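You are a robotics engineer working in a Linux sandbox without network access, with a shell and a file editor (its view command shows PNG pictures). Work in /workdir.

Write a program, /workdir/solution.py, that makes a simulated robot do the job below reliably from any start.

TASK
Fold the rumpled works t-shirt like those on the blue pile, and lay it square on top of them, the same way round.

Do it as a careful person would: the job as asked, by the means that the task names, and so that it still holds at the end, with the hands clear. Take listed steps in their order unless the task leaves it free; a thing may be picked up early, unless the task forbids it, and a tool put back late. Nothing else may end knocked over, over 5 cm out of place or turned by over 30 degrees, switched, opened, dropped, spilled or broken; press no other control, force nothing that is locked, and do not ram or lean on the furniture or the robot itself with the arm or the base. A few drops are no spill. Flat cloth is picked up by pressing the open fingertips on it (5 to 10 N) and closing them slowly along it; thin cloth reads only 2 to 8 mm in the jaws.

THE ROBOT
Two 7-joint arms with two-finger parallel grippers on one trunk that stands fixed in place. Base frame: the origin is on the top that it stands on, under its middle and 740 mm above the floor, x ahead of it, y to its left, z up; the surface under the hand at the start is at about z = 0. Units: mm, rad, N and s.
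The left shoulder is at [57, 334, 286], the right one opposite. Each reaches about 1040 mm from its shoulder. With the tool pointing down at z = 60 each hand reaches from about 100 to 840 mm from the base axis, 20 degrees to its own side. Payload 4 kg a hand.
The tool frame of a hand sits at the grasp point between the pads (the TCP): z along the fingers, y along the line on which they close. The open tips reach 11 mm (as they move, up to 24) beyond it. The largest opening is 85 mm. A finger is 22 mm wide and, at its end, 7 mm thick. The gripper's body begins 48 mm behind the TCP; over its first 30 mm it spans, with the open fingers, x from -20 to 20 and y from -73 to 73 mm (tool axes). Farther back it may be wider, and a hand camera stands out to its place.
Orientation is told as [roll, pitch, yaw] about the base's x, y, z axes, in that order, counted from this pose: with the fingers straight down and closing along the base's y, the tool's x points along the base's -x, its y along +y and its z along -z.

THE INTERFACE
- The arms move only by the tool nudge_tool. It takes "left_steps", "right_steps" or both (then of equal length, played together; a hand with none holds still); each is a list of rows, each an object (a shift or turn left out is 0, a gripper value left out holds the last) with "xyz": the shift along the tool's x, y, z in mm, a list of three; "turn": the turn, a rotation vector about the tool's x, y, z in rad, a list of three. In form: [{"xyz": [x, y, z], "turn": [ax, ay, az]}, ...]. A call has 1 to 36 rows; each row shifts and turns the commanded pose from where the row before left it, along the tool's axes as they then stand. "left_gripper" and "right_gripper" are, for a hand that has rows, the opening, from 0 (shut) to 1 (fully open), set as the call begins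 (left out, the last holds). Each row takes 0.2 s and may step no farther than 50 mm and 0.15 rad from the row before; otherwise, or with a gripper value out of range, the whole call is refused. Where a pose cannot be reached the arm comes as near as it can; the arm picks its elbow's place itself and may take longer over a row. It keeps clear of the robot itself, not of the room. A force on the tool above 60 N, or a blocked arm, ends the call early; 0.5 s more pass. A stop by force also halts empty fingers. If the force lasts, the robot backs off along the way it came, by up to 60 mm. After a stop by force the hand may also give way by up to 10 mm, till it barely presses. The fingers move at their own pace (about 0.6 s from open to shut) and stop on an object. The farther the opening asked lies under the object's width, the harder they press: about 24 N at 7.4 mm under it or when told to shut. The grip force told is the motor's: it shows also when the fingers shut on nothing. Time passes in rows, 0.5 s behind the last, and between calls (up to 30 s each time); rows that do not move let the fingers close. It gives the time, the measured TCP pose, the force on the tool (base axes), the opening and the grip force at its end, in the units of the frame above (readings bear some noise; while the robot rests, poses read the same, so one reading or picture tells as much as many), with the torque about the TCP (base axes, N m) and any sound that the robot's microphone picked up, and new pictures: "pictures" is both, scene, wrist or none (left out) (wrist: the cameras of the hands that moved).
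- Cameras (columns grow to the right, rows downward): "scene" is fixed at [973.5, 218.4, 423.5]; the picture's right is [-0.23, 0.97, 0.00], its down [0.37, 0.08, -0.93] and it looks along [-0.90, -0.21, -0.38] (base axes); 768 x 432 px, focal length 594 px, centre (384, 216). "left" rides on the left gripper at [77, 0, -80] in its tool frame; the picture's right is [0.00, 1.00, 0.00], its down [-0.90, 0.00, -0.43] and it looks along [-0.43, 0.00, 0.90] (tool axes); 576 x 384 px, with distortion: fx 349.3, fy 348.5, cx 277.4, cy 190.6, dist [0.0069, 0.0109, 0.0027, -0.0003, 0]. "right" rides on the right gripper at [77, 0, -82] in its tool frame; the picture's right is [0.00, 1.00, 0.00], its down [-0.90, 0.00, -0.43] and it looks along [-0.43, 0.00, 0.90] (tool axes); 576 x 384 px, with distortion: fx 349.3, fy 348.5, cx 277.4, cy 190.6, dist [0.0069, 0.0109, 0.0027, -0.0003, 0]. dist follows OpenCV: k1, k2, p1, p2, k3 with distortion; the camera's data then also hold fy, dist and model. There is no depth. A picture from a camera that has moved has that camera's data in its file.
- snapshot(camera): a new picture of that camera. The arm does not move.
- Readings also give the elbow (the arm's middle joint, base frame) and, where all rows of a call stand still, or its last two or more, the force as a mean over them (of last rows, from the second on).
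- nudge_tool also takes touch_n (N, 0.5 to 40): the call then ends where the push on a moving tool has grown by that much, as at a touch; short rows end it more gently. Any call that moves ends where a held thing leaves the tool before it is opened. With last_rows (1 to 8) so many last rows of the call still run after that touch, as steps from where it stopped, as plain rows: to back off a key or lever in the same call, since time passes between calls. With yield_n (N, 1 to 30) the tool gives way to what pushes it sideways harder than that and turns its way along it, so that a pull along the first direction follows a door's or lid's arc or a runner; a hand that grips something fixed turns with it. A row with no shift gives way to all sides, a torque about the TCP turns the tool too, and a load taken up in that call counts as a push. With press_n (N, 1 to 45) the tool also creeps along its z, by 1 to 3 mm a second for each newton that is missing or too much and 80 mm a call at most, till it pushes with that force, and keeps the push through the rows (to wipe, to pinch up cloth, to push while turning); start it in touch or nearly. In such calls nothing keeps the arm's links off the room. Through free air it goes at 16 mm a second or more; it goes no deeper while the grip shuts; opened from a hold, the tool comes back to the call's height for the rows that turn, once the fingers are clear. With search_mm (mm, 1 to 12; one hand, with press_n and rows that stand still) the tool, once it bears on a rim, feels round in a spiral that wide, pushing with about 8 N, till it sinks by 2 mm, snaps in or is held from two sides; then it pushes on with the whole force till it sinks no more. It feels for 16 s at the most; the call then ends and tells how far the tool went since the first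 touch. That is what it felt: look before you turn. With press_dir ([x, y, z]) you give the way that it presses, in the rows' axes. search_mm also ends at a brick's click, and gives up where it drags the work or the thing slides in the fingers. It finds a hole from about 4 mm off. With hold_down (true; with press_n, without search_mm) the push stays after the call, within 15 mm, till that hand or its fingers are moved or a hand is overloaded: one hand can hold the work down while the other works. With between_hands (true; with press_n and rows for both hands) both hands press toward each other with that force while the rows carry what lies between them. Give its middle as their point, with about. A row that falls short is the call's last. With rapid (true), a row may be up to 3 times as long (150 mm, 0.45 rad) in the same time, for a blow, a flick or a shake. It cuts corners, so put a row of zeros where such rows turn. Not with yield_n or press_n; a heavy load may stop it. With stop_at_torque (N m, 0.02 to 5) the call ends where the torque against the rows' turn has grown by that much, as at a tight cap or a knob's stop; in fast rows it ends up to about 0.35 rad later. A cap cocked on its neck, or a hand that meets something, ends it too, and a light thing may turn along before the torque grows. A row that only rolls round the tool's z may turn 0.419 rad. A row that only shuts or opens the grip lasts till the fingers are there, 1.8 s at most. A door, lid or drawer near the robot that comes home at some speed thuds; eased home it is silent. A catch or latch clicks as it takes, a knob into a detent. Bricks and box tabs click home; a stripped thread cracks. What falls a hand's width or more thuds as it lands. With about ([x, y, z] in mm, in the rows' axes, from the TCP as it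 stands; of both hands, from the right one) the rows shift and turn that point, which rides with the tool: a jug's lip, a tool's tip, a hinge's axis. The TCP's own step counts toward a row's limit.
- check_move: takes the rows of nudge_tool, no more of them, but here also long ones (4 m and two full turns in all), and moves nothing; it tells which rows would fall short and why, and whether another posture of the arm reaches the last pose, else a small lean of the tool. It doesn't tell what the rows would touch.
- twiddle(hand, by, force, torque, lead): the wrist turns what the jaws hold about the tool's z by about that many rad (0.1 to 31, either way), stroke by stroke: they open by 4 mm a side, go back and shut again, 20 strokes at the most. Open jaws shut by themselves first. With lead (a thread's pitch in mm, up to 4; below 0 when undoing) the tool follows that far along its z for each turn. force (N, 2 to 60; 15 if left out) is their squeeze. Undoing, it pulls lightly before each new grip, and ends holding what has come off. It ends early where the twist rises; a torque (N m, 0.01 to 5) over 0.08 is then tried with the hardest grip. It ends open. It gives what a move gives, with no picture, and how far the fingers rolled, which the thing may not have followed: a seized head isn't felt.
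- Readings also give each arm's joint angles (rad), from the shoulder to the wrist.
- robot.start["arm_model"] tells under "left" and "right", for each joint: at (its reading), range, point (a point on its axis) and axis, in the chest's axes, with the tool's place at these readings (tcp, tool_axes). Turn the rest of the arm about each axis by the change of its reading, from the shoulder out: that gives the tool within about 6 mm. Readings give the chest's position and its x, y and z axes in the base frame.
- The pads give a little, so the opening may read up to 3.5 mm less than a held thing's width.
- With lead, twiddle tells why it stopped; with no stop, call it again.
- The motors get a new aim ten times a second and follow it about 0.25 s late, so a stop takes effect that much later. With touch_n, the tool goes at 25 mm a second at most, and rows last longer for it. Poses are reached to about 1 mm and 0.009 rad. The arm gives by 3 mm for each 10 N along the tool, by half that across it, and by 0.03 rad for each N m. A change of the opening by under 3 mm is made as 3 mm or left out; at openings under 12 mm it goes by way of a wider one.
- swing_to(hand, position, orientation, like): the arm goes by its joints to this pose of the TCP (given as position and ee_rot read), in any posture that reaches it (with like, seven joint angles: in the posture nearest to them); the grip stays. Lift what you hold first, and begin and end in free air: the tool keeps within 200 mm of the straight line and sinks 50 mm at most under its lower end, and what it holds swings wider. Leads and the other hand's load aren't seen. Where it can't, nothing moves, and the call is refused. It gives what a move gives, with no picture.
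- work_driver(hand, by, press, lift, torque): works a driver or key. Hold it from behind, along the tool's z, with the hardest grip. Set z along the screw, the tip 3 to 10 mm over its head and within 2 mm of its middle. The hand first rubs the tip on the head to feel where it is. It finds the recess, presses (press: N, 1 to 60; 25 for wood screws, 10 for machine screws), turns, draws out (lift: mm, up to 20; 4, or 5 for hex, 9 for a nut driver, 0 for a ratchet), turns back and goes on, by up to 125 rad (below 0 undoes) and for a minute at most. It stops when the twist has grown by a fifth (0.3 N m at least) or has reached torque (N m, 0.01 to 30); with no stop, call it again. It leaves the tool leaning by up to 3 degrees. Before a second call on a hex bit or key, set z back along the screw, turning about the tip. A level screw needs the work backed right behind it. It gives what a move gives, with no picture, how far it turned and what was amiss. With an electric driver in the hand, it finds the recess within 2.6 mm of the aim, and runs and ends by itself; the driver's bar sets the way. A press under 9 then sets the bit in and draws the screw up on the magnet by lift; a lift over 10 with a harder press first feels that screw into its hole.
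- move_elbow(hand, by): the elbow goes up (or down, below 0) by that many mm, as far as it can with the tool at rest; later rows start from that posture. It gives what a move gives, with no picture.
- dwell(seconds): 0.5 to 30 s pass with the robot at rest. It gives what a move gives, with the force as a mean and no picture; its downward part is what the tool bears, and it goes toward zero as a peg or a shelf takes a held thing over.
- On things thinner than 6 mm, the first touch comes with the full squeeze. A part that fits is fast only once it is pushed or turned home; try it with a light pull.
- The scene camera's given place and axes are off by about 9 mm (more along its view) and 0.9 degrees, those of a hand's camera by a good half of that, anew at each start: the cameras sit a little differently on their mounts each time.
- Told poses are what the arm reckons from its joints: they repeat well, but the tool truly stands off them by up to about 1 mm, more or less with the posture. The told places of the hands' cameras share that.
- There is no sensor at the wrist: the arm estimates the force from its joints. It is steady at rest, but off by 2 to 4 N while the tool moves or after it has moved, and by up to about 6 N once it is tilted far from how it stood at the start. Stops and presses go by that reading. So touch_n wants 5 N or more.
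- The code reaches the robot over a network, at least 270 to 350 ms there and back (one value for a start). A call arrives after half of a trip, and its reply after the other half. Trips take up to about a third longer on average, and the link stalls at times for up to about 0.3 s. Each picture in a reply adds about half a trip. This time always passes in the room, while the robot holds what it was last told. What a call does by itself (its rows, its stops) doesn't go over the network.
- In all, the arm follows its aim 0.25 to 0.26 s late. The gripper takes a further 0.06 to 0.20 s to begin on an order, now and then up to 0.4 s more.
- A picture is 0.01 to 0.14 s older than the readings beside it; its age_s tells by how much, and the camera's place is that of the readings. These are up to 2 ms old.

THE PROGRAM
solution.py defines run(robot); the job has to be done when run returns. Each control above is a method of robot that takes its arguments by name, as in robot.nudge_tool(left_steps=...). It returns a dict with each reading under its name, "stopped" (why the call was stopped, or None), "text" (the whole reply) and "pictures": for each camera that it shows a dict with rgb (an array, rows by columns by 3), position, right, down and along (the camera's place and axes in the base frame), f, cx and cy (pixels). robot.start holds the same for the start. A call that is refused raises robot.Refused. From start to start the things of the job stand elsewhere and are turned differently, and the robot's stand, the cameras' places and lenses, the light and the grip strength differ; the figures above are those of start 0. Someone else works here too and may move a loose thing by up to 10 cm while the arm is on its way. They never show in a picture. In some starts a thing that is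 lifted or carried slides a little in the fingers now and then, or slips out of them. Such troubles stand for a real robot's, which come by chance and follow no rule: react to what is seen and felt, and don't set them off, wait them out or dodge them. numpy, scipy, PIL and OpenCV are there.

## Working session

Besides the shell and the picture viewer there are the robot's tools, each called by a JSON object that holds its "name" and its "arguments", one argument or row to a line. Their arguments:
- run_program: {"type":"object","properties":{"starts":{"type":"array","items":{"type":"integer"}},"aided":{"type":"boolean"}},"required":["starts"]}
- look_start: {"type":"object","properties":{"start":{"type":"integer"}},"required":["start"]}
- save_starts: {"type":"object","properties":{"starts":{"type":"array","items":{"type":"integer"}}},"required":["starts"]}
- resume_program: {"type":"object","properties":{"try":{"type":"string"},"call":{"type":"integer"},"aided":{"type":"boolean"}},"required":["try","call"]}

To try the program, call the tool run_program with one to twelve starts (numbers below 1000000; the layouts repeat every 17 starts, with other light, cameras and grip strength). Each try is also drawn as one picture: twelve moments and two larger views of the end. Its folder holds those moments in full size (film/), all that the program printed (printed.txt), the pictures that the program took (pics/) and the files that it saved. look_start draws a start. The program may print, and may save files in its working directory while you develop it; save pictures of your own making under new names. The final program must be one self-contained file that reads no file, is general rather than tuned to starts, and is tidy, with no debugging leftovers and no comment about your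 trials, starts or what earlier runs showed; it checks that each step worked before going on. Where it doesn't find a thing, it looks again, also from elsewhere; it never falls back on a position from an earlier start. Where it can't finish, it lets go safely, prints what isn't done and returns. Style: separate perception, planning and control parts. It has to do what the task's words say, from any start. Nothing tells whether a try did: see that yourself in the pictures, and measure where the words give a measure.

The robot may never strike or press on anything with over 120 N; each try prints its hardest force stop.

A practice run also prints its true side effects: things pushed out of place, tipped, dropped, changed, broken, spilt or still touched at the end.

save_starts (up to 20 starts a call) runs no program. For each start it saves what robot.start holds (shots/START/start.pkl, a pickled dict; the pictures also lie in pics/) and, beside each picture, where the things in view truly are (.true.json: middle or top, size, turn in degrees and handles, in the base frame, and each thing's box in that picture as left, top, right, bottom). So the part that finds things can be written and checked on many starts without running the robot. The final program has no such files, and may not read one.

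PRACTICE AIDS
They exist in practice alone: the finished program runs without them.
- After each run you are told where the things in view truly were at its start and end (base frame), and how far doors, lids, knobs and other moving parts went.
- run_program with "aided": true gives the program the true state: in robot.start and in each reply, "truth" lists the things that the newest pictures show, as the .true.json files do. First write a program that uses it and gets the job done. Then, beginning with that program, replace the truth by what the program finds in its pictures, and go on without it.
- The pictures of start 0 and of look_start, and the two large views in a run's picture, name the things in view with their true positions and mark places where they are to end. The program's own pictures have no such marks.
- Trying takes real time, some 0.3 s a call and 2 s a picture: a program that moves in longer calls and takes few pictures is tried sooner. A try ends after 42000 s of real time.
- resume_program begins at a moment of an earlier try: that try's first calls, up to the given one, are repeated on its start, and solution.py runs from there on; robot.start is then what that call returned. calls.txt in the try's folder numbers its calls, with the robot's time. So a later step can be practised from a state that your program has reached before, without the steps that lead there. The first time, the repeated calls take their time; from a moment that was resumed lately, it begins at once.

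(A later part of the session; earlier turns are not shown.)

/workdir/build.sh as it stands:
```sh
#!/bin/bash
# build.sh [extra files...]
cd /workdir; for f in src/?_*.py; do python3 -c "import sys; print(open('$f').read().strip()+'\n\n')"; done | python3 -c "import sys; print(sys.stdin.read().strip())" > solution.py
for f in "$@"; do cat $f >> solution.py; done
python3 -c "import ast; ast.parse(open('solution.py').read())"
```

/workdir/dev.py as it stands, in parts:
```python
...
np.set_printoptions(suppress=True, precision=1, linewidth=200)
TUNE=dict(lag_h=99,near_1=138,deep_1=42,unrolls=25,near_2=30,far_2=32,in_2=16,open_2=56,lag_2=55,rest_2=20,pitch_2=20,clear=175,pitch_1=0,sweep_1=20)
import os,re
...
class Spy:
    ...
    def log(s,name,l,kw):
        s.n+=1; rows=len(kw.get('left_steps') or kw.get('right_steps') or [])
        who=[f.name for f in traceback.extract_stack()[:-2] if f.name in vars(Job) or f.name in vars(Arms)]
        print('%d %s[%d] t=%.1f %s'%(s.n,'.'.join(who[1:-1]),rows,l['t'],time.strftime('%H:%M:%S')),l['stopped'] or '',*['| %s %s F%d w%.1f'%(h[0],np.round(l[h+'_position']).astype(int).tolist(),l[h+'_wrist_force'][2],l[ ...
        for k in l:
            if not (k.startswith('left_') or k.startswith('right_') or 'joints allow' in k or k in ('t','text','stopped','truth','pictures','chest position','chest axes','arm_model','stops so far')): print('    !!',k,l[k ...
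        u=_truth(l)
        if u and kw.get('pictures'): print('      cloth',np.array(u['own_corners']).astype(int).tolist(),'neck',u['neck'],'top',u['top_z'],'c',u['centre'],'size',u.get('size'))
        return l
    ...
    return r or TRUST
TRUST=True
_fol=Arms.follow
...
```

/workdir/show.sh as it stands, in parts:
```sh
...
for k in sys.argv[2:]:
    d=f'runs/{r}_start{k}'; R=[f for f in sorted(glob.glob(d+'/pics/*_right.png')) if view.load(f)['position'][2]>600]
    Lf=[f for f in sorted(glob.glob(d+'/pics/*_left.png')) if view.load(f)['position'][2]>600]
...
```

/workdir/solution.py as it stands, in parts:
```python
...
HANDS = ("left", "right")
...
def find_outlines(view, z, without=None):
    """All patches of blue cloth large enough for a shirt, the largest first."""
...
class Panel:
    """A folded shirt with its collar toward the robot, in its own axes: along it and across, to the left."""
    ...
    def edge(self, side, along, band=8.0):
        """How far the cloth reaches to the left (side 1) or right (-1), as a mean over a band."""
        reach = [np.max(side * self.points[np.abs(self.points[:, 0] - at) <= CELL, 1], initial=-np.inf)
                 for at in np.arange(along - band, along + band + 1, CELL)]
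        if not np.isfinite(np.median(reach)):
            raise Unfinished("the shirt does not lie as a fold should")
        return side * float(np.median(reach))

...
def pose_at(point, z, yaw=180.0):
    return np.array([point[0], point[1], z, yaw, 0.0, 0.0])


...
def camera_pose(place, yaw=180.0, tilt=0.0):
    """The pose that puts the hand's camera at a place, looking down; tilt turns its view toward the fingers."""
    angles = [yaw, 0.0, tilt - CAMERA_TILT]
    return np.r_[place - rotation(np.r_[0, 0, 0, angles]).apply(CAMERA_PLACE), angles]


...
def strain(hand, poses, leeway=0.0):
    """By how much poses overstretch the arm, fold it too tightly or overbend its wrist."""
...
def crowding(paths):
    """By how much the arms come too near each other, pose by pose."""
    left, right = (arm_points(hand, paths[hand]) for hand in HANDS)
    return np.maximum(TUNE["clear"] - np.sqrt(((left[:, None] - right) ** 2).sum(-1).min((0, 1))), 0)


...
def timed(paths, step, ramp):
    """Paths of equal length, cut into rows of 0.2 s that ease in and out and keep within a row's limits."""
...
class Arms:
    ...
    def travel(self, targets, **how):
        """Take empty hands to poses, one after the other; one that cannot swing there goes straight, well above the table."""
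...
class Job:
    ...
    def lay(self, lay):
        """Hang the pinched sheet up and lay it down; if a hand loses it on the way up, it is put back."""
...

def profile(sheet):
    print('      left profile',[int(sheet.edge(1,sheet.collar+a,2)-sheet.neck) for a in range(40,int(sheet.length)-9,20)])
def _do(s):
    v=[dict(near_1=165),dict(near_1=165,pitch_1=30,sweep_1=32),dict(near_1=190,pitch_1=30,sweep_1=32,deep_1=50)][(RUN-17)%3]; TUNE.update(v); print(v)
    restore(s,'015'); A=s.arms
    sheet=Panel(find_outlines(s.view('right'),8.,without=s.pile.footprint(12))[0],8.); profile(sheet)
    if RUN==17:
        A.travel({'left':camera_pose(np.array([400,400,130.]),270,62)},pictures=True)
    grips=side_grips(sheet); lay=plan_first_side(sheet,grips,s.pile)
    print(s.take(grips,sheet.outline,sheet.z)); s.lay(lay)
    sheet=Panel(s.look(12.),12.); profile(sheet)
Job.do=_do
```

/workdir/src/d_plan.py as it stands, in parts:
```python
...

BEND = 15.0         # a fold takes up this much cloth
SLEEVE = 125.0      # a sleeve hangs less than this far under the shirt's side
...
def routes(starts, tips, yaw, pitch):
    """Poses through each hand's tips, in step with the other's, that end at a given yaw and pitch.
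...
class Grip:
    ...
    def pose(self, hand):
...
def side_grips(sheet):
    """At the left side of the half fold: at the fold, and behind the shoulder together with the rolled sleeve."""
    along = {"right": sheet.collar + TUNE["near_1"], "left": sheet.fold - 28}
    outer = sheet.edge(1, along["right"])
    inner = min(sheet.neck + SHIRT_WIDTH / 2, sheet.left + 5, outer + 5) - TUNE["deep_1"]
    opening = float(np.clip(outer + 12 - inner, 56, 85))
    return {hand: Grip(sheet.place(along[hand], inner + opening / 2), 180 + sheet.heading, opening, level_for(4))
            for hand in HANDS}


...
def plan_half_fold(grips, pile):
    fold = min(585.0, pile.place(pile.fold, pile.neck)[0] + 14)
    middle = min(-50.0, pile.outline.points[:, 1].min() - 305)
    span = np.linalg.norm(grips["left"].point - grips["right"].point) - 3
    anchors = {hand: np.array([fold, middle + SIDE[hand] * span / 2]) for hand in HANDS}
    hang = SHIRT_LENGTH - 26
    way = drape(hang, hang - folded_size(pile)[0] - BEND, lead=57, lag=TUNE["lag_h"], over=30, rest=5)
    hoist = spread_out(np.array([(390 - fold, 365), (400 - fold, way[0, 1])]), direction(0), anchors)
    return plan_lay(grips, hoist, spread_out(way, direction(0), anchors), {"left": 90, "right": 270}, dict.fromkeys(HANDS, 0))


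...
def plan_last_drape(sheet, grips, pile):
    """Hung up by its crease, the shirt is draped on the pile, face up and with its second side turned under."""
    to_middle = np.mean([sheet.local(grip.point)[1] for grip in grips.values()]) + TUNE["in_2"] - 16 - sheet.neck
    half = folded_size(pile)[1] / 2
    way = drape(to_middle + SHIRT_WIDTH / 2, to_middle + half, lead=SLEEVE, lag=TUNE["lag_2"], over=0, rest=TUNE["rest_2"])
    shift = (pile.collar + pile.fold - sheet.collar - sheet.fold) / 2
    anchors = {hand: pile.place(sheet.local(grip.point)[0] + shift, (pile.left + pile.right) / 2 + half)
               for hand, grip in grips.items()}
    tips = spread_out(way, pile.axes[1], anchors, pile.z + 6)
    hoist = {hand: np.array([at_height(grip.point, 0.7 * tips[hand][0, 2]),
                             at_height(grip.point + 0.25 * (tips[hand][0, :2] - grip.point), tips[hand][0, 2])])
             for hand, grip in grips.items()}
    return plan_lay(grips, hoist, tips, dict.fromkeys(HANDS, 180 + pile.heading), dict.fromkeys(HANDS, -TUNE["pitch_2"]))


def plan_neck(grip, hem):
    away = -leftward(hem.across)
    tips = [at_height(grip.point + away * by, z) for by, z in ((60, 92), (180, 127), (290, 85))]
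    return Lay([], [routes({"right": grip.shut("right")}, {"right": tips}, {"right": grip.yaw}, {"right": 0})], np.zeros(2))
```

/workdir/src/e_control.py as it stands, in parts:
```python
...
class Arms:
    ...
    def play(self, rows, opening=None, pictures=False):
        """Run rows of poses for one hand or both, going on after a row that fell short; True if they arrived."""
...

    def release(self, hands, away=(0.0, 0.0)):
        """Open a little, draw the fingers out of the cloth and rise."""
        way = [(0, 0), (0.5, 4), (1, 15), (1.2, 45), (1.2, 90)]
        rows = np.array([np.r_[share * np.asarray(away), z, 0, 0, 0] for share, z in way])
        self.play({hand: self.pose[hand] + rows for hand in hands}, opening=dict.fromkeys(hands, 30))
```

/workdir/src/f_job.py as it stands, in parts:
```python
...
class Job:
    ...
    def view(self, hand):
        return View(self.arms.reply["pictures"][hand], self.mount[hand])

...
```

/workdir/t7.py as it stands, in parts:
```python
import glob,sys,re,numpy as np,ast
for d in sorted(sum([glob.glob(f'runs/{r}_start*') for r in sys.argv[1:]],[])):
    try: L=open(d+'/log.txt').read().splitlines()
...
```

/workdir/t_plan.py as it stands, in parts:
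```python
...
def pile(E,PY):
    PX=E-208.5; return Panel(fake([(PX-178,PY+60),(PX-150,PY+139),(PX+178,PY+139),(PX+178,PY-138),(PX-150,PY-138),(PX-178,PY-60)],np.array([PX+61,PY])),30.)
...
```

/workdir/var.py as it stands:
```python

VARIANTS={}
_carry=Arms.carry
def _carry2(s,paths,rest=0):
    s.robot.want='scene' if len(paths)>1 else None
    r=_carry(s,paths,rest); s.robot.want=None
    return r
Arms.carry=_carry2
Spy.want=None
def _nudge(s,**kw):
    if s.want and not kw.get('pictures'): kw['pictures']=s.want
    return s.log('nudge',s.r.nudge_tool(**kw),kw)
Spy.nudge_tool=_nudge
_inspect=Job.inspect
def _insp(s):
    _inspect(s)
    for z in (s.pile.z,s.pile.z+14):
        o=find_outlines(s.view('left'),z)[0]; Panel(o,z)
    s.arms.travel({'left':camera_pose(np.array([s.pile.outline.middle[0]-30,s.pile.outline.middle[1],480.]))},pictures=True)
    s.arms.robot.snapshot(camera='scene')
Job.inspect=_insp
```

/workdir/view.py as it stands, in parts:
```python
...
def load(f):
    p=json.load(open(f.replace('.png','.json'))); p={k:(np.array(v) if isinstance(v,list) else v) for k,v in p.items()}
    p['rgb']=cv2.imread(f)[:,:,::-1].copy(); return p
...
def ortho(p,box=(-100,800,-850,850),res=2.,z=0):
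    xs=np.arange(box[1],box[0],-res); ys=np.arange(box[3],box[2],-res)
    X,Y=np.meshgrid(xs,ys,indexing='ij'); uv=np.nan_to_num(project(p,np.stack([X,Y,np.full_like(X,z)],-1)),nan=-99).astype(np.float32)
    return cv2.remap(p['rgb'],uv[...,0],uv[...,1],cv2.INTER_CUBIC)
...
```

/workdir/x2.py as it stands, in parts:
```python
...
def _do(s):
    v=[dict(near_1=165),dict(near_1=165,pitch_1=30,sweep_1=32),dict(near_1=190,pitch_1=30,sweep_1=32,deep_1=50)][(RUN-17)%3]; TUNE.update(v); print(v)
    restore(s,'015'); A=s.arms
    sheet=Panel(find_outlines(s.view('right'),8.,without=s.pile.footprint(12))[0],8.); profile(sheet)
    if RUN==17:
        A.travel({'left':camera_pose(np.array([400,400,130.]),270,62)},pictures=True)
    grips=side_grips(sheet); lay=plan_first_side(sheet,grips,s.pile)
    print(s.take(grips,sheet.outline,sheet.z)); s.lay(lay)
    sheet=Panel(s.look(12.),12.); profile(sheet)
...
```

```bash
cd /workdir; for r in 017 018 019; do cut -c1-170 runs/${r}_start13/log.txt | grep -v "panel z30"| tail -n +4; done; python3 - <<'E'
import glob,cv2,numpy as np,view,lib
rows=[]
for r in ('017','018'):
    R=sorted(glob.glob(f'runs/{r}_start13/pics/*_right.png'))
    rows.append(view.ortho(view.load(R[-1]),(205,635,-200,180),1.0,25))
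im=view.load(sorted(glob.glob('runs/017_start13/pics/*_left.png'))[1])['rgb']
rows.append(cv2.resize(im,(645,430)))
cv2.imwrite('tmp/m.png',np.hstack(rows)[:,:,::-1])
E
```

```text
      left profile [136, 180, 226, 222, 226, 229, 233, 235, 237, 237, 240, 238, 238, 234, 230, 233]
1 [0] t=123.0 12:14:50  | l [400, 290, 111] F-1 w85.1 | r [285, -50, 564] F0 w85.1
2 move.play[2] t=124.2 12:14:54  | l [400, 290, 110] F-1 w85.1 | r [285, -50, 564] F0 w85.1
      cloth [[307, 181, 3], [302, -288, 12], [416, -288, 1], [453, 142, 1]] neck [246.0, -50.0, 2.0] top 37.0 c [442.0, -57.0, 8.0] size None
3 travel[0] t=127.6 12:14:58  | l [400, 290, 110] F-1 w85.1 | r [405, 174, 122] F0 w85.1
4 travel[0] t=131.2 12:15:03  | l [577, 173, 122] F-1 w85.1 | r [406, 174, 122] F0 w85.1
5 travel.move.play[2] t=132.4 12:15:07  | l [577, 173, 122] F-1 w85.1 | r [406, 174, 122] F0 w85.1
      cloth [[307, 181, 3], [302, -288, 12], [416, -288, 1], [453, 142, 1]] neck [246.0, -50.0, 2.0] top 37.0 c [442.0, -57.0, 8.0] size None
6 pinch.press[5] t=134.6 12:15:26  | l [578, 172, 25] F6 w56.8 | r [406, 175, 26] F6 w56.8
7 pinch.press[1] t=136.0 12:16:22  | l [579, 170, 29] F11 w18.9 | r [408, 175, 30] F10 w18.9
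8 pinch.press[1] t=137.8 12:17:22  | l [578, 172, 29] F7 w6.4 | r [407, 176, 30] F6 w3.7
True
9 carry.move.play[8] t=140.2 12:18:55  | l [578, 12, 56] F0 w5.3 | r [400, 10, 56] F0 w3.7
      cloth [[370, 70, 42], [311, -269, 13], [421, -278, 1], [435, 53, 44]] neck [249.0, -32.0, 2.0] top 62.0 c [445.0, -72.0, 13.0] size None
10 release.play[5] t=142.5 12:19:57  | l [578, -12, 146] F-1 w30.4 | r [399, -15, 146] F0 w30.4
11 travel[0] t=147.3 12:20:08  | l [293, 474, 564] F-1 w30.4 | r [399, -14, 146] F0 w30.4
12 travel[0] t=151.4 12:20:15  | l [294, 474, 563] F-1 w30.4 | r [303, -57, 564] F0 w30.4
13 travel.move.play[2] t=153.1 12:20:20  | l [294, 474, 563] F-1 w85.1 | r [303, -57, 564] F0 w84.9
      cloth [[369, 69, 42], [311, -269, 13], [421, -278, 1], [443, 43, 54]] neck [249.0, -31.0, 2.0] top 61.0 c [445.0, -74.0, 12.0] size None
      panel z12 deg -0.7 collar 241 fold 606 len 365 left 80 right -260 w 340 neck -26 logo None full 0.85 True
      left profile [121, 123, 123, 122, 120, 118, 114, 112, 113, 111, 111, 111, 112, 110, 106, 102]
      left profile [136, 180, 226, 222, 226, 229, 233, 235, 237, 237, 240, 238, 238, 234, 230, 233]
1 travel[0] t=120.6 12:21:12  | l [294, 475, 564] F-1 w85.1 | r [406, 175, 121] F0 w85.1
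2 travel[0] t=124.6 12:21:19  | l [576, 173, 122] F-1 w85.1 | r [406, 175, 121] F0 w85.1
3 travel.move.play[2] t=125.8 12:21:22  | l [576, 173, 122] F-1 w85.1 | r [406, 175, 121] F0 w85.1
      cloth [[307, 181, 3], [302, -288, 12], [416, -288, 1], [453, 142, 1]] neck [246.0, -50.0, 2.0] top 37.0 c [442.0, -57.0, 8.0] size None
4 pinch.press[5] t=128.0 12:21:44  | l [578, 172, 25] F4 w56.8 | r [406, 175, 25] F5 w56.8
5 pinch.press[1] t=129.4 12:22:28  | l [580, 170, 29] F10 w18.4 | r [408, 175, 30] F10 w18.4
6 pinch.press[1] t=130.9 12:23:23  | l [578, 172, 30] F6 w6.4 | r [407, 176, 30] F8 w4.4
True
7 carry.move.play[8] t=133.5 12:24:51  | l [577, -6, 54] F0 w5.3 | r [400, -7, 51] F-1 w3.7
      cloth [[360, 59, 56], [311, -270, 13], [421, -278, 1], [436, 40, 49]] neck [249.0, -33.0, 2.0] top 65.0 c [445.0, -74.0, 13.0] size None
8 release.play[5] t=139.6 12:26:27  | l [575, -41, 142] F0 w29.9 | r [400, -45, 141] F0 w29.7
9 travel[0] t=145.5 12:26:34  | l [294, 474, 564] F-1 w29.9 | r [400, -45, 141] F0 w29.7
10 travel[0] t=151.0 12:26:43  | l [294, 474, 564] F-1 w29.9 | r [303, -57, 564] F0 w29.7
11 travel.move.play[2] t=152.8 12:26:47  | l [294, 474, 564] F-1 w85.1 | r [303, -57, 564] F1 w85.1
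      cloth [[292, -34, 18], [311, -270, 13], [421, -278, 1], [446, 27, 55]] neck [249.0, -33.0, 2.0] top 59.0 c [445.0, -76.0, 11.0] size None
      panel z12 deg -0.4 collar 241 fold 606 len 366 left 80 right -262 w 342 neck -27 logo None full 0.85 True
      left profile [119, 121, 121, 117, 113, 111, 111, 112, 110, 108, 110, 110, 110, 108, 106, 105]
      left profile [136, 180, 226, 222, 226, 229, 233, 235, 237, 237, 240, 238, 238, 234, 230, 233]
1 travel[0] t=120.6 12:27:33  | l [294, 475, 564] F-1 w85.1 | r [431, 170, 120] F-1 w85.1
    !! swing refused left [577. 168. 120.] it found no way there; nothing moved
2 travel.move.play[13] t=124.3 12:27:41  | l [577, 168, 124] F8 w85.1 | r [427, 165, 107] F-14 w85.1
      OFF left [0.7 0.3 3.5] 1.3 deg [576.7 167.8  82.4 179.5  -0.    0. ]
3 travel.move.play[2] t=125.5 12:27:44  | l [579, 168, 129] F14 w85.1 | r [428, 165, 111] F-16 w85.1
      cloth [[307, 181, 3], [302, -288, 12], [416, -288, 1], [453, 142, 1]] neck [246.0, -50.0, 2.0] top 37.0 c [442.0, -57.0, 8.0] size None
      OFF right [-2.2 -4.3 -9. ] 2.9 deg [430.6 169.1  82.4 179.5   0.    0. ]
      OFF left [2.3 0.3 8.4] 1.1 deg [576.7 167.8  82.4 179.5  -0.    0. ]
4 travel.move.play[1] t=127.3 12:27:48 stopped in row 1 (right hand): the arm was blocked (hand on the other arm); the commanded pose is now the measured one | l [576, 16
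    !! stopped in row 1 (right hand) the arm was blocked (hand on the other arm); the commanded pose is now the measured one
      cloth [[307, 181, 3], [302, -288, 12], [416, -288, 1], [453, 142, 1]] neck [246.0, -50.0, 2.0] top 37.0 c [442.0, -57.0, 8.0] size None
      OFF right [ -5.3  -3.9 -19. ] 2.2 deg [430.6 169.1  82.4 179.5   0.    0. ]
      OFF left [-0.8 -1.1 -1.1] 1.4 deg [576.7 167.8  82.4 179.5  -0.    0. ]
5 travel.move.play[1] t=128.6 12:27:51  | l [581, 170, 130] F13 w85.1 | r [428, 167, 111] F-15 w85.1
      cloth [[307, 181, 3], [302, -288, 12], [416, -288, 1], [453, 142, 1]] neck [246.0, -50.0, 2.0] top 37.0 c [442.0, -57.0, 8.0] size None
      OFF right [-2.2 -2.2 -9.2] 1.5 deg [430.6 169.1  82.4 179.5   0.    0. ]
      OFF left [ 3.9  1.8 10.1] 0.5 deg [576.7 167.8  82.4 179.5  -0.    0. ]
6 travel.move.play[1] t=129.9 12:27:53  | l [577, 168, 120] F14 w85.1 | r [426, 164, 100] F-16 w85.1
      cloth [[307, 181, 3], [302, -288, 12], [416, -288, 1], [453, 142, 1]] neck [246.0, -50.0, 2.0] top 37.0 c [442.0, -57.0, 8.0] size None
      OFF right [ -4.7  -4.8 -20.1] 1.5 deg [430.6 169.1  82.4 179.5   0.    0. ]
7 travel.move.play[1] t=131.7 12:27:57 stopped in row 1 (right hand): the arm was blocked (hand on the other arm); the commanded pose is now the measured one | l [577, 16
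    !! stopped in row 1 (right hand) the arm was blocked (hand on the other arm); the commanded pose is now the measured one
      cloth [[307, 181, 3], [302, -288, 12], [416, -288, 1], [453, 142, 1]] neck [246.0, -50.0, 2.0] top 37.0 c [442.0, -57.0, 8.0] size None
      OFF right [ -4.7  -2.6 -17.4] 1.8 deg [430.6 169.1  82.4 179.5   0.    0. ]
      OFF left [-0.   1.4  0.7] 1.3 deg [576.7 167.8  82.4 179.5  -0.    0. ]
8 travel.move.play[1] t=133.0 12:28:00  | l [580, 169, 130] F12 w85.1 | r [427, 166, 110] F-13 w85.1
      cloth [[307, 181, 3], [302, -288, 12], [416, -288, 1], [453, 142, 1]] neck [246.0, -50.0, 2.0] top 37.0 c [442.0, -57.0, 8.0] size None
      OFF right [ -3.8  -3.2 -10.5] 1.6 deg [430.6 169.1  82.4 179.5   0.    0. ]
      OFF left [3.  1.1 9.4] 0.5 deg [576.7 167.8  82.4 179.5  -0.    0. ]
Not done: the shirt is not folded on the pile; an arm was held up on its way
```

View /workdir/tmp/m.png

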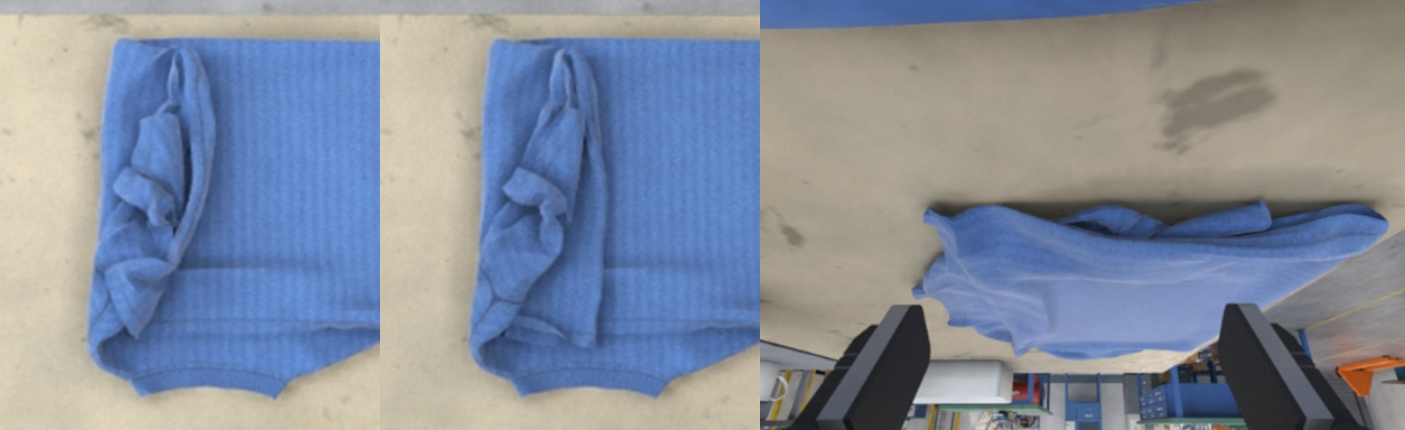

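```bash
cd /workdir; python3 - <<'E'
p='src/d_plan.py'; s=open(p).read()
s=s.replace('''    along = {"right": sheet.collar + TUNE["near_1"], "left": sheet.fold - 28}
''','''    along = {"right": min(sheet.collar + TUNE["near_1"], sheet.fold - 26 - HANDS_APART), "left": sheet.fold - 26}
''')
s=s.replace('''BEND = 15.0 ''','''HANDS_APART = 168.0  # room for a camera between two hands
BEND = 15.0 ''')
s=s.replace('''    shift = (pile.collar + pile.fold - sheet.collar - sheet.fold) / 2
''','''    shift = (pile.collar + pile.fold - sheet.collar - sheet.fold) / 2 - TUNE["back_2"]
''')
s=s.replace('''(pile.left + pile.right) / 2 + half)
''','''(pile.left + pile.right) / 2 + half - TUNE["right_2"])
''')
s=s.replace('''def plan_neck(grip, hem):''','''def plan_withdrawal(starts, away):
    """Out of the cloth along the table at first, then up."""
    way = np.array([np.r_[share * np.asarray(away), z] for share, z in ((0.5, 4), (1, 15), (1.2, 45), (1.2, 90))])
    return routes(starts, {hand: pose[:3] + way for hand, pose in starts.items()},
                  {hand: pose[3] for hand, pose in starts.items()}, {hand: 0.7 * pose[4] for hand, pose in starts.items()})


def plan_neck(grip, hem):''')
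open(p,'w').write(s)
p='src/e_control.py'; s=open(p).read()
old=s[s.index("    def release("):]
s=s.replace(old,'''    def release(self, hands, away=(0.0, 0.0)):
        """Open a little, draw the fingers out of the cloth and rise."""
        rows = self.rows(plan_withdrawal({hand: self.pose[hand] for hand in hands}, away), step=40, ramp=3)
        self.play({hand: np.vstack([self.pose[hand]] * 2 + [rows[hand]]) for hand in hands}, opening=dict.fromkeys(hands, 30))
''')
open(p,'w').write(s)
p='dev.py'; s=open(p).read()
s=s.replace("near_1=138","near_1=165").replace("pitch_1=0,sweep_1=20","pitch_1=30,sweep_1=32,back_2=8,right_2=4").replace("lag_2=55","lag_2=42")
open(p,'w').write(s)
E
cat t_plan.py
```

```text
import time,sys
exec(open('solution.py').read())
Panel.__init__=_Panel
def pile(E,PY):
    PX=E-208.5; return Panel(fake([(PX-178,PY+60),(PX-150,PY+139),(PX+178,PY+139),(PX+178,PY-138),(PX-150,PY-138),(PX-178,PY-60)],np.array([PX+61,PY])),30.)
def show(name,lay,v,g):
    st=lay.lift+lay.down; prev={h:g[h].shut(h) for h in g}; out=[]
    for part in st:
        r=timed({h:np.vstack([prev[h],p]) for h,p in part.items()},45,3); out.append(len(r['left'])); prev={h:p[-1] for h,p in part.items()}
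    print(name,'rows',out,'strain',[round(float(strain(h,np.vstack([p[h] for p in st])).max()),1) for h in HANDS],'crowd %.0f'%max(crowding(p).max() for p in st),'grips',*[np.round(g[h].pose(h)).astype(int) for h in HANDS])
    if v and name in sys.argv:
        for part in st:
            for a,b in list(zip(part['left'],part['right']))[::-2][::-1]: print('   ',np.round(a).astype(int),np.round(b).astype(int))
            print()
for E,PY in ((685,524),(585,524),(585,374),(685,374)):
    p=pile(E,PY); v=len(sys.argv)>1 and '%d,%d'%(E,PY) in sys.argv; print(E,PY)
    u=direction(97); hem=Hem({'left':np.array([230,270.]),'right':np.array([230,270.])-490*u},u,490)
    t=time.time(); g=hem_grips(hem); show('H',plan_half_fold(g,p),v,g)
    sh=fake_half(p); g=side_grips(sh); show('G1',plan_first_side(sh,g,p),v,g)
    sh=fake_flipped(p); g=crease_grips(sh); show('G2',plan_last_drape(sh,g,p),v,g); print('%.1f s'%(time.time()-t))
```

```bash
cd /workdir; python3 - <<'E'
p='t_plan.py'; s=open(p).read()
s=s.replace("    if v and name in sys.argv:","    w=plan_withdrawal(prev,lay.away); print('     end',*[np.round(prev[h]).astype(int) for h in HANDS],'release strain',[round(float(strain(h,w[h]).max()),1) for h in HANDS],'crowd %.0f'%crowding(w).max(),'rows',len(timed({h:np.vstack([prev[h],w[h]]) for h in w},40,3)['left']))\n    if v and name in sys.argv:")
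open(p,'w').write(s)
p='var.py'; s=open(p).read()
i=s.index("_inspect=Job.inspect")
s=s[:i]+'''def profile(sheet):
    print('      left profile',[int(sheet.edge(1,sheet.collar+a,2)-sheet.neck) for a in range(40,int(sheet.length)-9,20)])
_cg=crease_grips
def crease_grips(sheet): profile(sheet); return _cg(sheet)
_sg=side_grips
def side_grips(sheet): profile(sheet); return _sg(sheet)
def _insp(s):
    m=s.pile.outline.middle; print('mount',s.mount); pickle.dump((s.mount,s.pile.z,s.pile.outline.points),open('state.pkl','wb'))
    s.arms.travel({"right": pose_at([400, -100], 250)})
    s.arms.travel({'left':camera_pose(np.array([m[0],m[1],660.]))},opening={'left':85},pictures=True)
    for z in (s.pile.z,s.pile.z+20):
        o=find_outlines(s.view('left'),z)[0]; Panel(o,z)
    s.arms.travel({'right':camera_pose(np.array([m[0],m[1]-480,230.]),90,60)},opening={'right':85},pictures=True)
Job.inspect=_insp
'''
open(p,'w').write(s)
E
./build.sh dev.py air.py; python3 t_plan.py; python3 - <<'E'
import solution as S, numpy as np
for m in ((476,524),(376,524),(376,374),(476,374)):
    p=S.camera_pose(np.array([m[0],m[1]-480,230.]),90,60); q=S.camera_pose(np.array([m[0],m[1],660.])); print(p,S.strain('right',p),S.strain('left',q))
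E
```

```text
685 524
H rows [12, 13, 15, 11] strain [0.4, 0.2] crowd 0 grips [244 267 -12  97   0  20] [ 302 -198  -17  277    0    0]
     end [321 177   5  90   0   1] [ 321 -276    5  270   -1    2] release strain [0.0, 0.1] crowd 0 rows 5
G1 rows [8] strain [0.0, 0.0] crowd 1 grips [574 190 -24 180   0   0] [401 190 -24 180   0   0]
     end [574   8  18 180 -24   2] [401   8  18 180 -29  -5] release strain [0.0, 0.0] crowd 1 rows 5
G2 rows [11, 14, 9, 10] strain [0.2, 1.5] crowd 3 grips [568  76 -13 180   0   0] [327  76 -13 180   0   0]
     end [618 410  56 180 -16  -1] [377 410  56 180 -26  -1] release strain [0.0, 0.0] crowd 3 rows 5
2.4 s
585 524
H rows [12, 13, 15, 11] strain [0.3, 0.3] crowd 0 grips [244 267 -12  97   0  20] [ 302 -198  -17  277    0    0]
     end [304 177   5  90   0   1] [ 304 -276    5  270   -3    4] release strain [0.0, 0.1] crowd 0 rows 5
G1 rows [8] strain [0.0, 0.0] crowd 1 grips [554 190 -24 180   0   0] [381 190 -24 180   0   0]
     end [554   8  18 180 -24   3] [381   8  18 180 -29  -5] release strain [0.0, 0.0] crowd 1 rows 5
G2 rows [11, 14, 9, 10] strain [0.2, 0.7] crowd 5 grips [548  76 -13 180   0   0] [307  76 -13 180   0   0]
     end [518 410  56 180 -18  -2] [277 410  56 180 -26   5] release strain [0.0, 0.0] crowd 9 rows 5
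2.2 s
585 374
H rows [12, 13, 15, 11] strain [0.3, 0.5] crowd 0 grips [244 267 -12  97   0  20] [ 302 -198  -17  277    0    0]
     end [304 158   5  90   0   1] [ 304 -296    5  270   -4    4] release strain [0.0, 0.1] crowd 0 rows 5
G1 rows [8] strain [0.0, 0.0] crowd 1 grips [552 171 -24 180   0   0] [379 171 -24 180   0   0]
     end [552 -13  18 180 -24   2] [379 -13  18 180 -29  -5] release strain [0.0, 0.0] crowd 1 rows 5
G2 rows [11, 11, 9, 10] strain [0.2, 0.2] crowd 1 grips [546  56 -13 180   0   0] [305  56 -13 180   0   0]
     end [518 259  56 180 -18  -1] [277 259  56 180 -21   1] release strain [0.0, 0.0] crowd 1 rows 5
2.6 s
685 374
H rows [12, 13, 15, 11] strain [0.3, 0.3] crowd 0 grips [244 267 -12  97   0  20] [ 302 -198  -17  277    0    0]
     end [321 158   5  90  -1   0] [ 321 -296    5  270   -1    1] release strain [0.0, 0.1] crowd 0 rows 5
G1 rows [8] strain [0.1, 0.0] crowd 1 grips [574 171 -24 180   0   0] [401 171 -24 180   0   0]
     end [574 -13  18 180 -23   1] [401 -13  18 180 -29  -6] release strain [0.1, 0.0] crowd 1 rows 5
G2 rows [11, 11, 9, 10] strain [0.2, 0.2] crowd 1 grips [568  56 -13 180   0   0] [327  56 -13 180   0   0]
     end [618 259  56 180 -17   0] [377 259  56 180 -22  -3] release strain [0.0, 0.0] crowd 2 rows 5
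3.1 s
[476.  174.9 175.5  90.    0.   34.5] 0.0 0.0
[376.  174.9 175.5  90.    0.   34.5] 0.0 0.0
[376.   24.9 175.5  90.    0.   34.5] 0.0 0.0
[476.   24.9 175.5  90.    0.   34.5] 0.0 0.0
```

```bash
cd /workdir; grep -c "NOT STILL" runs/01[4-9]*/log.txt | grep -v ":0"; python3 - <<'E'
p='src/d_plan.py'; s=open(p).read()
s=s.replace('''grips["right"].point) - 3
''','''grips["right"].point) - TUNE["slack_h"]
''')
open(p,'w').write(s)
p='dev.py'; s=open(p).read()
s=s.replace("back_2=8","slack_h=3,back_2=8").replace("TRUST=True","TRUST=False")
open(p,'w').write(s)
E
sed -i 's/^VARIANTS={}/VARIANTS={1:dict(slack_h=-4),5:dict(slack_h=-4),12:dict(slack_h=-4)}/' var.py; ./build.sh dev.py var.py
```

```text
(no output)
```

{"name": "run_program", "arguments": {
  "starts": [18,19,22,28,29,31],
  "aided": true
}}

```text
start 18: the program ran to its end; ended at 201 s after 63 calls; force stops 0; side effects: none; picture: runs/020_start18/film.png
truly, at the start (base frame, mm): works t-shirt middle [313.0, 13.0, 12.0], its own corners (two of the hem, then the upper outer ends) [[217.0, 211.0, 2.0], [298.0, -279.0, 2.0], [364.0, 7.0, 34.0], [459.0, 39.0, 28.0]], the middle of its top edge [109.0, 68.0, 2.0], 37% lying open; folded works t-shirt middle [377.0, 474.0, 29.0], turned 91.0 degrees; folded works t-shirt middle [359.0, 469.0, 9.0], turned 89.0 degrees
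truly, at the end (base frame, mm): works t-shirt middle [395.0, 463.0, 53.0], its own corners (two of the hem, then the upper outer ends) [[309.0, 318.0, 9.0], [257.0, 536.0, 41.0], [361.0, 456.0, 40.0], [366.0, 430.0, 40.0]], the middle of its top edge [210.0, 475.0, 41.0], 29% lying open; folded works t-shirt middle [377.0, 474.0, 29.0], turned 91.0 degrees; folded works t-shirt middle [359.0, 469.0, 9.0], turned 89.0 degrees
      cloth [[309, 318, 9], [257, 536, 41], [361, 456, 40], [366, 430, 40]] neck [210.0, 475.0, 41.0] top 90.0 c [395.0, 463.0, 53.0] size None

start 19: the program ran to its end; ended at 199 s after 63 calls; force stops 0; side effects: none; picture: runs/020_start19/film.png
truly, at the start (base frame, mm): works t-shirt middle [434.0, -26.0, 12.0], its own corners (two of the hem, then the upper outer ends) [[326.0, 166.0, 2.0], [437.0, -319.0, 2.0], [486.0, -29.0, 34.0], [579.0, 8.0, 28.0]], the middle of its top edge [227.0, 16.0, 2.0], 37% lying open; folded works t-shirt middle [477.0, 424.0, 29.0], turned 91.0 degrees; folded works t-shirt middle [459.0, 419.0, 9.0], turned 89.0 degrees
truly, at the end (base frame, mm): works t-shirt middle [500.0, 424.0, 53.0], its own corners (two of the hem, then the upper outer ends) [[362.0, 382.0, 40.0], [372.0, 469.0, 40.0], [468.0, 391.0, 41.0], [448.0, 407.0, 50.0]], the middle of its top edge [310.0, 436.0, 41.0], 28% lying open; folded works t-shirt middle [477.0, 424.0, 29.0], turned 91.0 degrees; folded works t-shirt middle [459.0, 419.0, 9.0], turned 89.0 degrees
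      cloth [[362, 382, 40], [372, 469, 40], [468, 391, 41], [448, 407, 50]] neck [310.0, 436.0, 41.0] top 86.0 c [500.0, 424.0, 53.0] size None

start 22: the program ran to its end; ended at 204 s after 63 calls; force stops 0; side effects: none; picture: runs/020_start22/film.png
truly, at the start (base frame, mm): works t-shirt middle [457.0, 116.0, 12.0], its own corners (two of the hem, then the upper outer ends) [[390.0, 326.0, 2.0], [401.0, -171.0, 2.0], [507.0, 103.0, 34.0], [606.0, 121.0, 28.0]], the middle of its top edge [263.0, 200.0, 2.0], 37% lying open; folded works t-shirt middle [476.0, 524.0, 29.0], turned 91.0 degrees; folded works t-shirt middle [459.0, 519.0, 9.0], turned 89.0 degrees
truly, at the end (base frame, mm): works t-shirt middle [532.0, 534.0, 57.0], its own corners (two of the hem, then the upper outer ends) [[556.0, 627.0, 48.0], [571.0, 506.0, 41.0], [467.0, 503.0, 42.0], [501.0, 492.0, 44.0]], the middle of its top edge [312.0, 534.0, 41.0], 30% lying open; folded works t-shirt middle [476.0, 524.0, 29.0], turned 91.0 degrees; folded works t-shirt middle [459.0, 519.0, 9.0], turned 89.0 degrees
      cloth [[556, 627, 48], [571, 506, 41], [467, 503, 42], [501, 492, 44]] neck [312.0, 534.0, 41.0] top 101.0 c [532.0, 534.0, 57.0] size None

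start 28: the program ran to its end; ended at 202 s after 66 calls; force stops 0; side effects: none; picture: runs/020_start28/film.png
truly, at the start (base frame, mm): works t-shirt middle [353.0, -70.0, 12.0], its own corners (two of the hem, then the upper outer ends) [[312.0, 146.0, 2.0], [262.0, -349.0, 2.0], [400.0, -89.0, 34.0], [501.0, -84.0, 28.0]], the middle of its top edge [170.0, 36.0, 2.0], 37% lying open; folded works t-shirt middle [376.0, 374.0, 29.0], turned 91.0 degrees; folded works t-shirt middle [359.0, 369.0, 9.0], turned 89.0 degrees
truly, at the end (base frame, mm): works t-shirt middle [392.0, 369.0, 53.0], its own corners (two of the hem, then the upper outer ends) [[247.0, 319.0, 41.0], [257.0, 420.0, 41.0], [347.0, 341.0, 40.0], [358.0, 346.0, 47.0]], the middle of its top edge [201.0, 372.0, 41.0], 29% lying open; folded works t-shirt middle [376.0, 374.0, 29.0], turned 91.0 degrees; folded works t-shirt middle [359.0, 369.0, 9.0], turned 89.0 degrees
      cloth [[247, 319, 41], [257, 420, 41], [347, 341, 40], [358, 346, 47]] neck [201.0, 372.0, 41.0] top 91.0 c [392.0, 369.0, 53.0] size None

start 29: the program ran to its end; ended at 201 s after 63 calls; force stops 0; side effects: none; picture: runs/020_start29/film.png
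truly, at the start (base frame, mm): works t-shirt middle [347.0, 38.0, 12.0], its own corners (two of the hem, then the upper outer ends) [[217.0, 216.0, 2.0], [383.0, -253.0, 2.0], [398.0, 41.0, 34.0], [486.0, 89.0, 28.0]], the middle of its top edge [137.0, 56.0, 2.0], 37% lying open; folded works t-shirt middle [427.0, 474.0, 29.0], turned 91.0 degrees; folded works t-shirt middle [409.0, 469.0, 9.0], turned 89.0 degrees
truly, at the end (base frame, mm): works t-shirt middle [443.0, 467.0, 54.0], its own corners (two of the hem, then the upper outer ends) [[361.0, 317.0, 40.0], [311.0, 521.0, 41.0], [425.0, 448.0, 40.0], [428.0, 424.0, 42.0]], the middle of its top edge [253.0, 472.0, 41.0], 28% lying open; folded works t-shirt middle [427.0, 474.0, 29.0], turned 91.0 degrees; folded works t-shirt middle [409.0, 469.0, 9.0], turned 89.0 degrees
      cloth [[361, 317, 40], [311, 521, 41], [425, 448, 40], [428, 424, 42]] neck [253.0, 472.0, 41.0] top 95.0 c [443.0, 467.0, 54.0] size None

start 31: the program ran to its end; ended at 203 s after 66 calls; force stops 0; side effects: none; picture: runs/020_start31/film.png
truly, at the start (base frame, mm): works t-shirt middle [399.0, -7.0, 12.0], its own corners (two of the hem, then the upper outer ends) [[361.0, 210.0, 2.0], [304.0, -284.0, 2.0], [446.0, -27.0, 34.0], [547.0, -23.0, 28.0]], the middle of its top edge [218.0, 102.0, 2.0], 37% lying open; folded works t-shirt middle [427.0, 474.0, 29.0], turned 91.0 degrees; folded works t-shirt middle [409.0, 469.0, 9.0], turned 89.0 degrees
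truly, at the end (base frame, mm): works t-shirt middle [448.0, 479.0, 53.0], its own corners (two of the hem, then the upper outer ends) [[315.0, 389.0, 40.0], [327.0, 505.0, 41.0], [434.0, 446.0, 40.0], [371.0, 439.0, 40.0]], the middle of its top edge [259.0, 494.0, 41.0], 28% lying open; folded works t-shirt middle [427.0, 474.0, 29.0], turned 91.0 degrees; folded works t-shirt middle [409.0, 469.0, 9.0], turned 89.0 degrees
      cloth [[315, 389, 40], [327, 505, 41], [434, 446, 40], [371, 439, 40]] neck [259.0, 494.0, 41.0] top 81.0 c [448.0, 479.0, 53.0] size None
```

```bash
cd /workdir; cat > show.py <<'P'
import sys,glob,re,cv2,numpy as np,view,lib,pickle,os
from scipy.spatial.transform import Rotation
def fix(p,m):
    told=np.array([p['right'],p['down'],p['along']]).T; A=told@Rotation.from_rotvec(m[:3]).as_matrix()
    return dict(p,right=A[:,0],down=A[:,1],along=A[:,2],position=p['position']+told@m[3:])
r=sys.argv[1]; cols=[]
ds=[f'runs/{r}_start{k}' for k in sys.argv[2:]] or sorted(glob.glob(f'runs/{r}_start*'))
for d in ds:
    k=int(d.split('start')[1]); lay=k%17
    M=pickle.load(open(d+'/state.pkl','rb'))[0] if os.path.exists(d+'/state.pkl') else dict(left=np.zeros(6),right=np.zeros(6))
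    Ra=sorted(glob.glob(d+'/pics/*_right.png')); R=[f for f in Ra if view.load(f)['position'][2]>600]
    Lf=[f for f in sorted(glob.glob(d+'/pics/*_left.png')) if view.load(f)['position'][2]>600]
    E,PY=lib.EDGE[lay],lib.PILEY[lay]; ims=[]
    for f,h,box,z,res in ((R[-2],'right',(200,630,-370,250),8,2.2),(R[-1],'right',(200,630,-200,170),20,1.31),(Lf[-1],'left',(E-430,E+20,PY-185,PY+185),52,1.31)):
        im=view.ortho(fix(view.load(f),M[h]),box,res,z)
        if z==52:
            c=np.array([[E-208.5+a*179,PY+b*138] for a,b in ((1,1),(1,-1),(-1,-1),(-1,1))]); cv2.polylines(im,[np.c_[(box[3]-c[:,1])/res,(box[1]-c[:,0])/res].round().astype(np.int32)],True,(255,0,0),1)
        cv2.putText(im,'%d (%d)'%(k,lay),(3,im.shape[0]-6),0,0.5,(255,0,0),1); ims.append(im[:,:281])
    p=view.load(Ra[-1])
    if p['position'][2]<300: ims.append(cv2.resize(p['rgb'][::-1,::-1][90:270,110:470],(281,140),interpolation=cv2.INTER_AREA))
    else: ims.append(np.zeros((140,281,3),np.uint8))
    cols.append(np.vstack(ims))
cv2.imwrite('tmp/m.png',np.hstack(cols)[:,:,::-1])
P
python3 show.py 020; cat > sum.sh <<'E'
#!/bin/bash
for d in runs/$1_start*; do echo "== $d $(head -1 $d/log.txt | cut -d/ -f1)"; grep -E "panel z(8|12) |profile|NOT STILL|!!|OFF|Not done|Error" $d/log.txt | cut -c1-150 | sed 's/^ *//'; grep "pinch.press\[1\]" $d/log.txt | awk 'NR%2==0' | grep -oE "F-?[0-9]+ w[0-9.]+" | tr '\n' ' '; echo; grep -B1 -A2 "^mount" $d/log.txt >/dev/null; grep panel $d/log.txt | tail -1 | sed 's/^ *//'; done
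E
chmod +x sum.sh; ./sum.sh 020
```

```text
== runs/020_start18 layout 1 {'slack_h': -4} 
panel z8 deg -0.3 collar 235 fold 590 len 355 left 177 right -287 w 464 neck -53 logo None full 0.86 True
left profile [120, 236, 238, 234, 232, 232, 236, 240, 243, 243, 239, 237, 235, 229, 229, 237]
panel z12 deg -1.1 collar 239 fold 597 len 358 left 74 right -258 w 331 neck -31 logo None full 0.85 True
left profile [116, 124, 123, 125, 125, 122, 120, 123, 123, 119, 116, 112, 111, 107, 103, 100]
F0 w85.3 F6 w7.9 F10 w3.6 F10 w3.6 F8 w6.8 F7 w4.3 F7 w7.6 F7 w10.1 
panel z50 deg -2.1 collar 180 fold 532 len 352 left 630 right 354 w 276 neck 488 logo [413.  481.1] full 0.89 True
== runs/020_start19 layout 2 None 
panel z8 deg -0.1 collar 224 fold 600 len 376 left 177 right -287 w 464 neck -39 logo None full 0.82 True
left profile [133, 165, 193, 229, 229, 245, 255, 257, 255, 255, 249, 237, 227, 219, 215, 215, 219]
panel z12 deg 1.6 collar 230 fold 604 len 375 left 90 right -256 w 346 neck -15 logo None full 0.84 True
left profile [117, 122, 116, 113, 113, 114, 116, 119, 118, 118, 117, 115, 114, 112, 107, 104, 102]
F0 w85.3 F3 w8.0 F8 w4.1 F7 w8.4 F8 w6.0 F6 w5.2 F11 w7.6 F10 w8.4 
panel z47 deg -4.5 collar 259 fold 623 len 364 left 613 right 337 w 275 neck 470 logo [500.4 473.1] full 0.89 True
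== runs/020_start22 layout 5 {'slack_h': -4} 
panel z8 deg -1.7 collar 235 fold 601 len 366 left 199 right -273 w 472 neck -27 logo None full 0.82 True
left profile [127, 222, 229, 227, 230, 232, 241, 238, 240, 241, 241, 244, 237, 229, 228, 224]
panel z12 deg -1.5 collar 240 fold 608 len 367 left 99 right -247 w 346 neck -10 logo None full 0.80 True
left profile [115, 122, 124, 123, 119, 116, 114, 115, 116, 116, 113, 115, 116, 110, 109, 107]
F0 w85.3 F4 w7.6 F7 w4.3 F8 w8.1 F6 w4.9 F7 w5.9 F9 w7.6 F11 w4.1 
panel z53 deg -5.8 collar 239 fold 601 len 362 left 739 right 449 w 291 neck 570 logo [479.3 576.5] full 0.87 True
== runs/020_start28 layout 11 None 
panel z8 deg -1.6 collar 217 fold 583 len 366 left 177 right -289 w 466 neck -59 logo None full 0.84 True
left profile [129, 150, 230, 231, 236, 238, 241, 243, 242, 242, 241, 239, 236, 233, 235, 236]
panel z12 deg -1.1 collar 218 fold 587 len 369 left 73 right -271 w 344 neck -43 logo None full 0.81 True
left profile [118, 124, 125, 123, 122, 120, 116, 113, 113, 114, 116, 116, 117, 117, 116, 114]
F2 w85.2 F3 w7.7 F9 w4.1 F10 w2.9 F11 w2.9 F6 w8.9 F11 w7.2 F8 w8.4 
panel z47 deg -2.1 collar 171 fold 540 len 369 left 532 right 255 w 277 neck 388 logo [411.7 393.7] full 0.90 True
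== runs/020_start29 layout 12 {'slack_h': -4} 
panel z8 deg -0.4 collar 248 fold 605 len 357 left 180 right -290 w 470 neck -57 logo None full 0.87 True
left profile [121, 239, 239, 239, 237, 237, 242, 246, 248, 248, 246, 244, 242, 239, 237, 235]
panel z12 deg 0.1 collar 254 fold 610 len 356 left 59 right -271 w 330 neck -44 logo None full 0.87 True
left profile [113, 113, 115, 115, 117, 115, 113, 111, 109, 109, 109, 107, 107, 105, 103, 99]
F-1 w85.3 F6 w7.6 F11 w3.6 F9 w7.6 F10 w4.0 F6 w5.2 F6 w7.1 F9 w9.2 
panel z50 deg -2.4 collar 223 fold 579 len 356 left 639 right 363 w 276 neck 490 logo [460.7 483. ] full 0.88 True
== runs/020_start31 layout 14 None 
panel z8 deg 0.1 collar 246 fold 604 len 358 left 185 right -287 w 472 neck -50 logo None full 0.85 True
left profile [137, 227, 233, 233, 233, 235, 241, 245, 247, 249, 253, 253, 247, 237, 233, 235]
panel z12 deg 0.3 collar 252 fold 611 len 359 left 63 right -263 w 326 neck -35 logo None full 0.86 True
left profile [113, 113, 113, 113, 115, 115, 115, 113, 111, 110, 106, 104, 102, 100, 98, 96]
F0 w85.2 F3 w8.4 F7 w4.4 F10 w3.6 F7 w5.2 F7 w6.0 F4 w8.4 F11 w7.6 
panel z50 deg -7.0 collar 181 fold 545 len 364 left 682 right 406 w 276 neck 530 logo [427.1 531.4] full 0.89 True
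```

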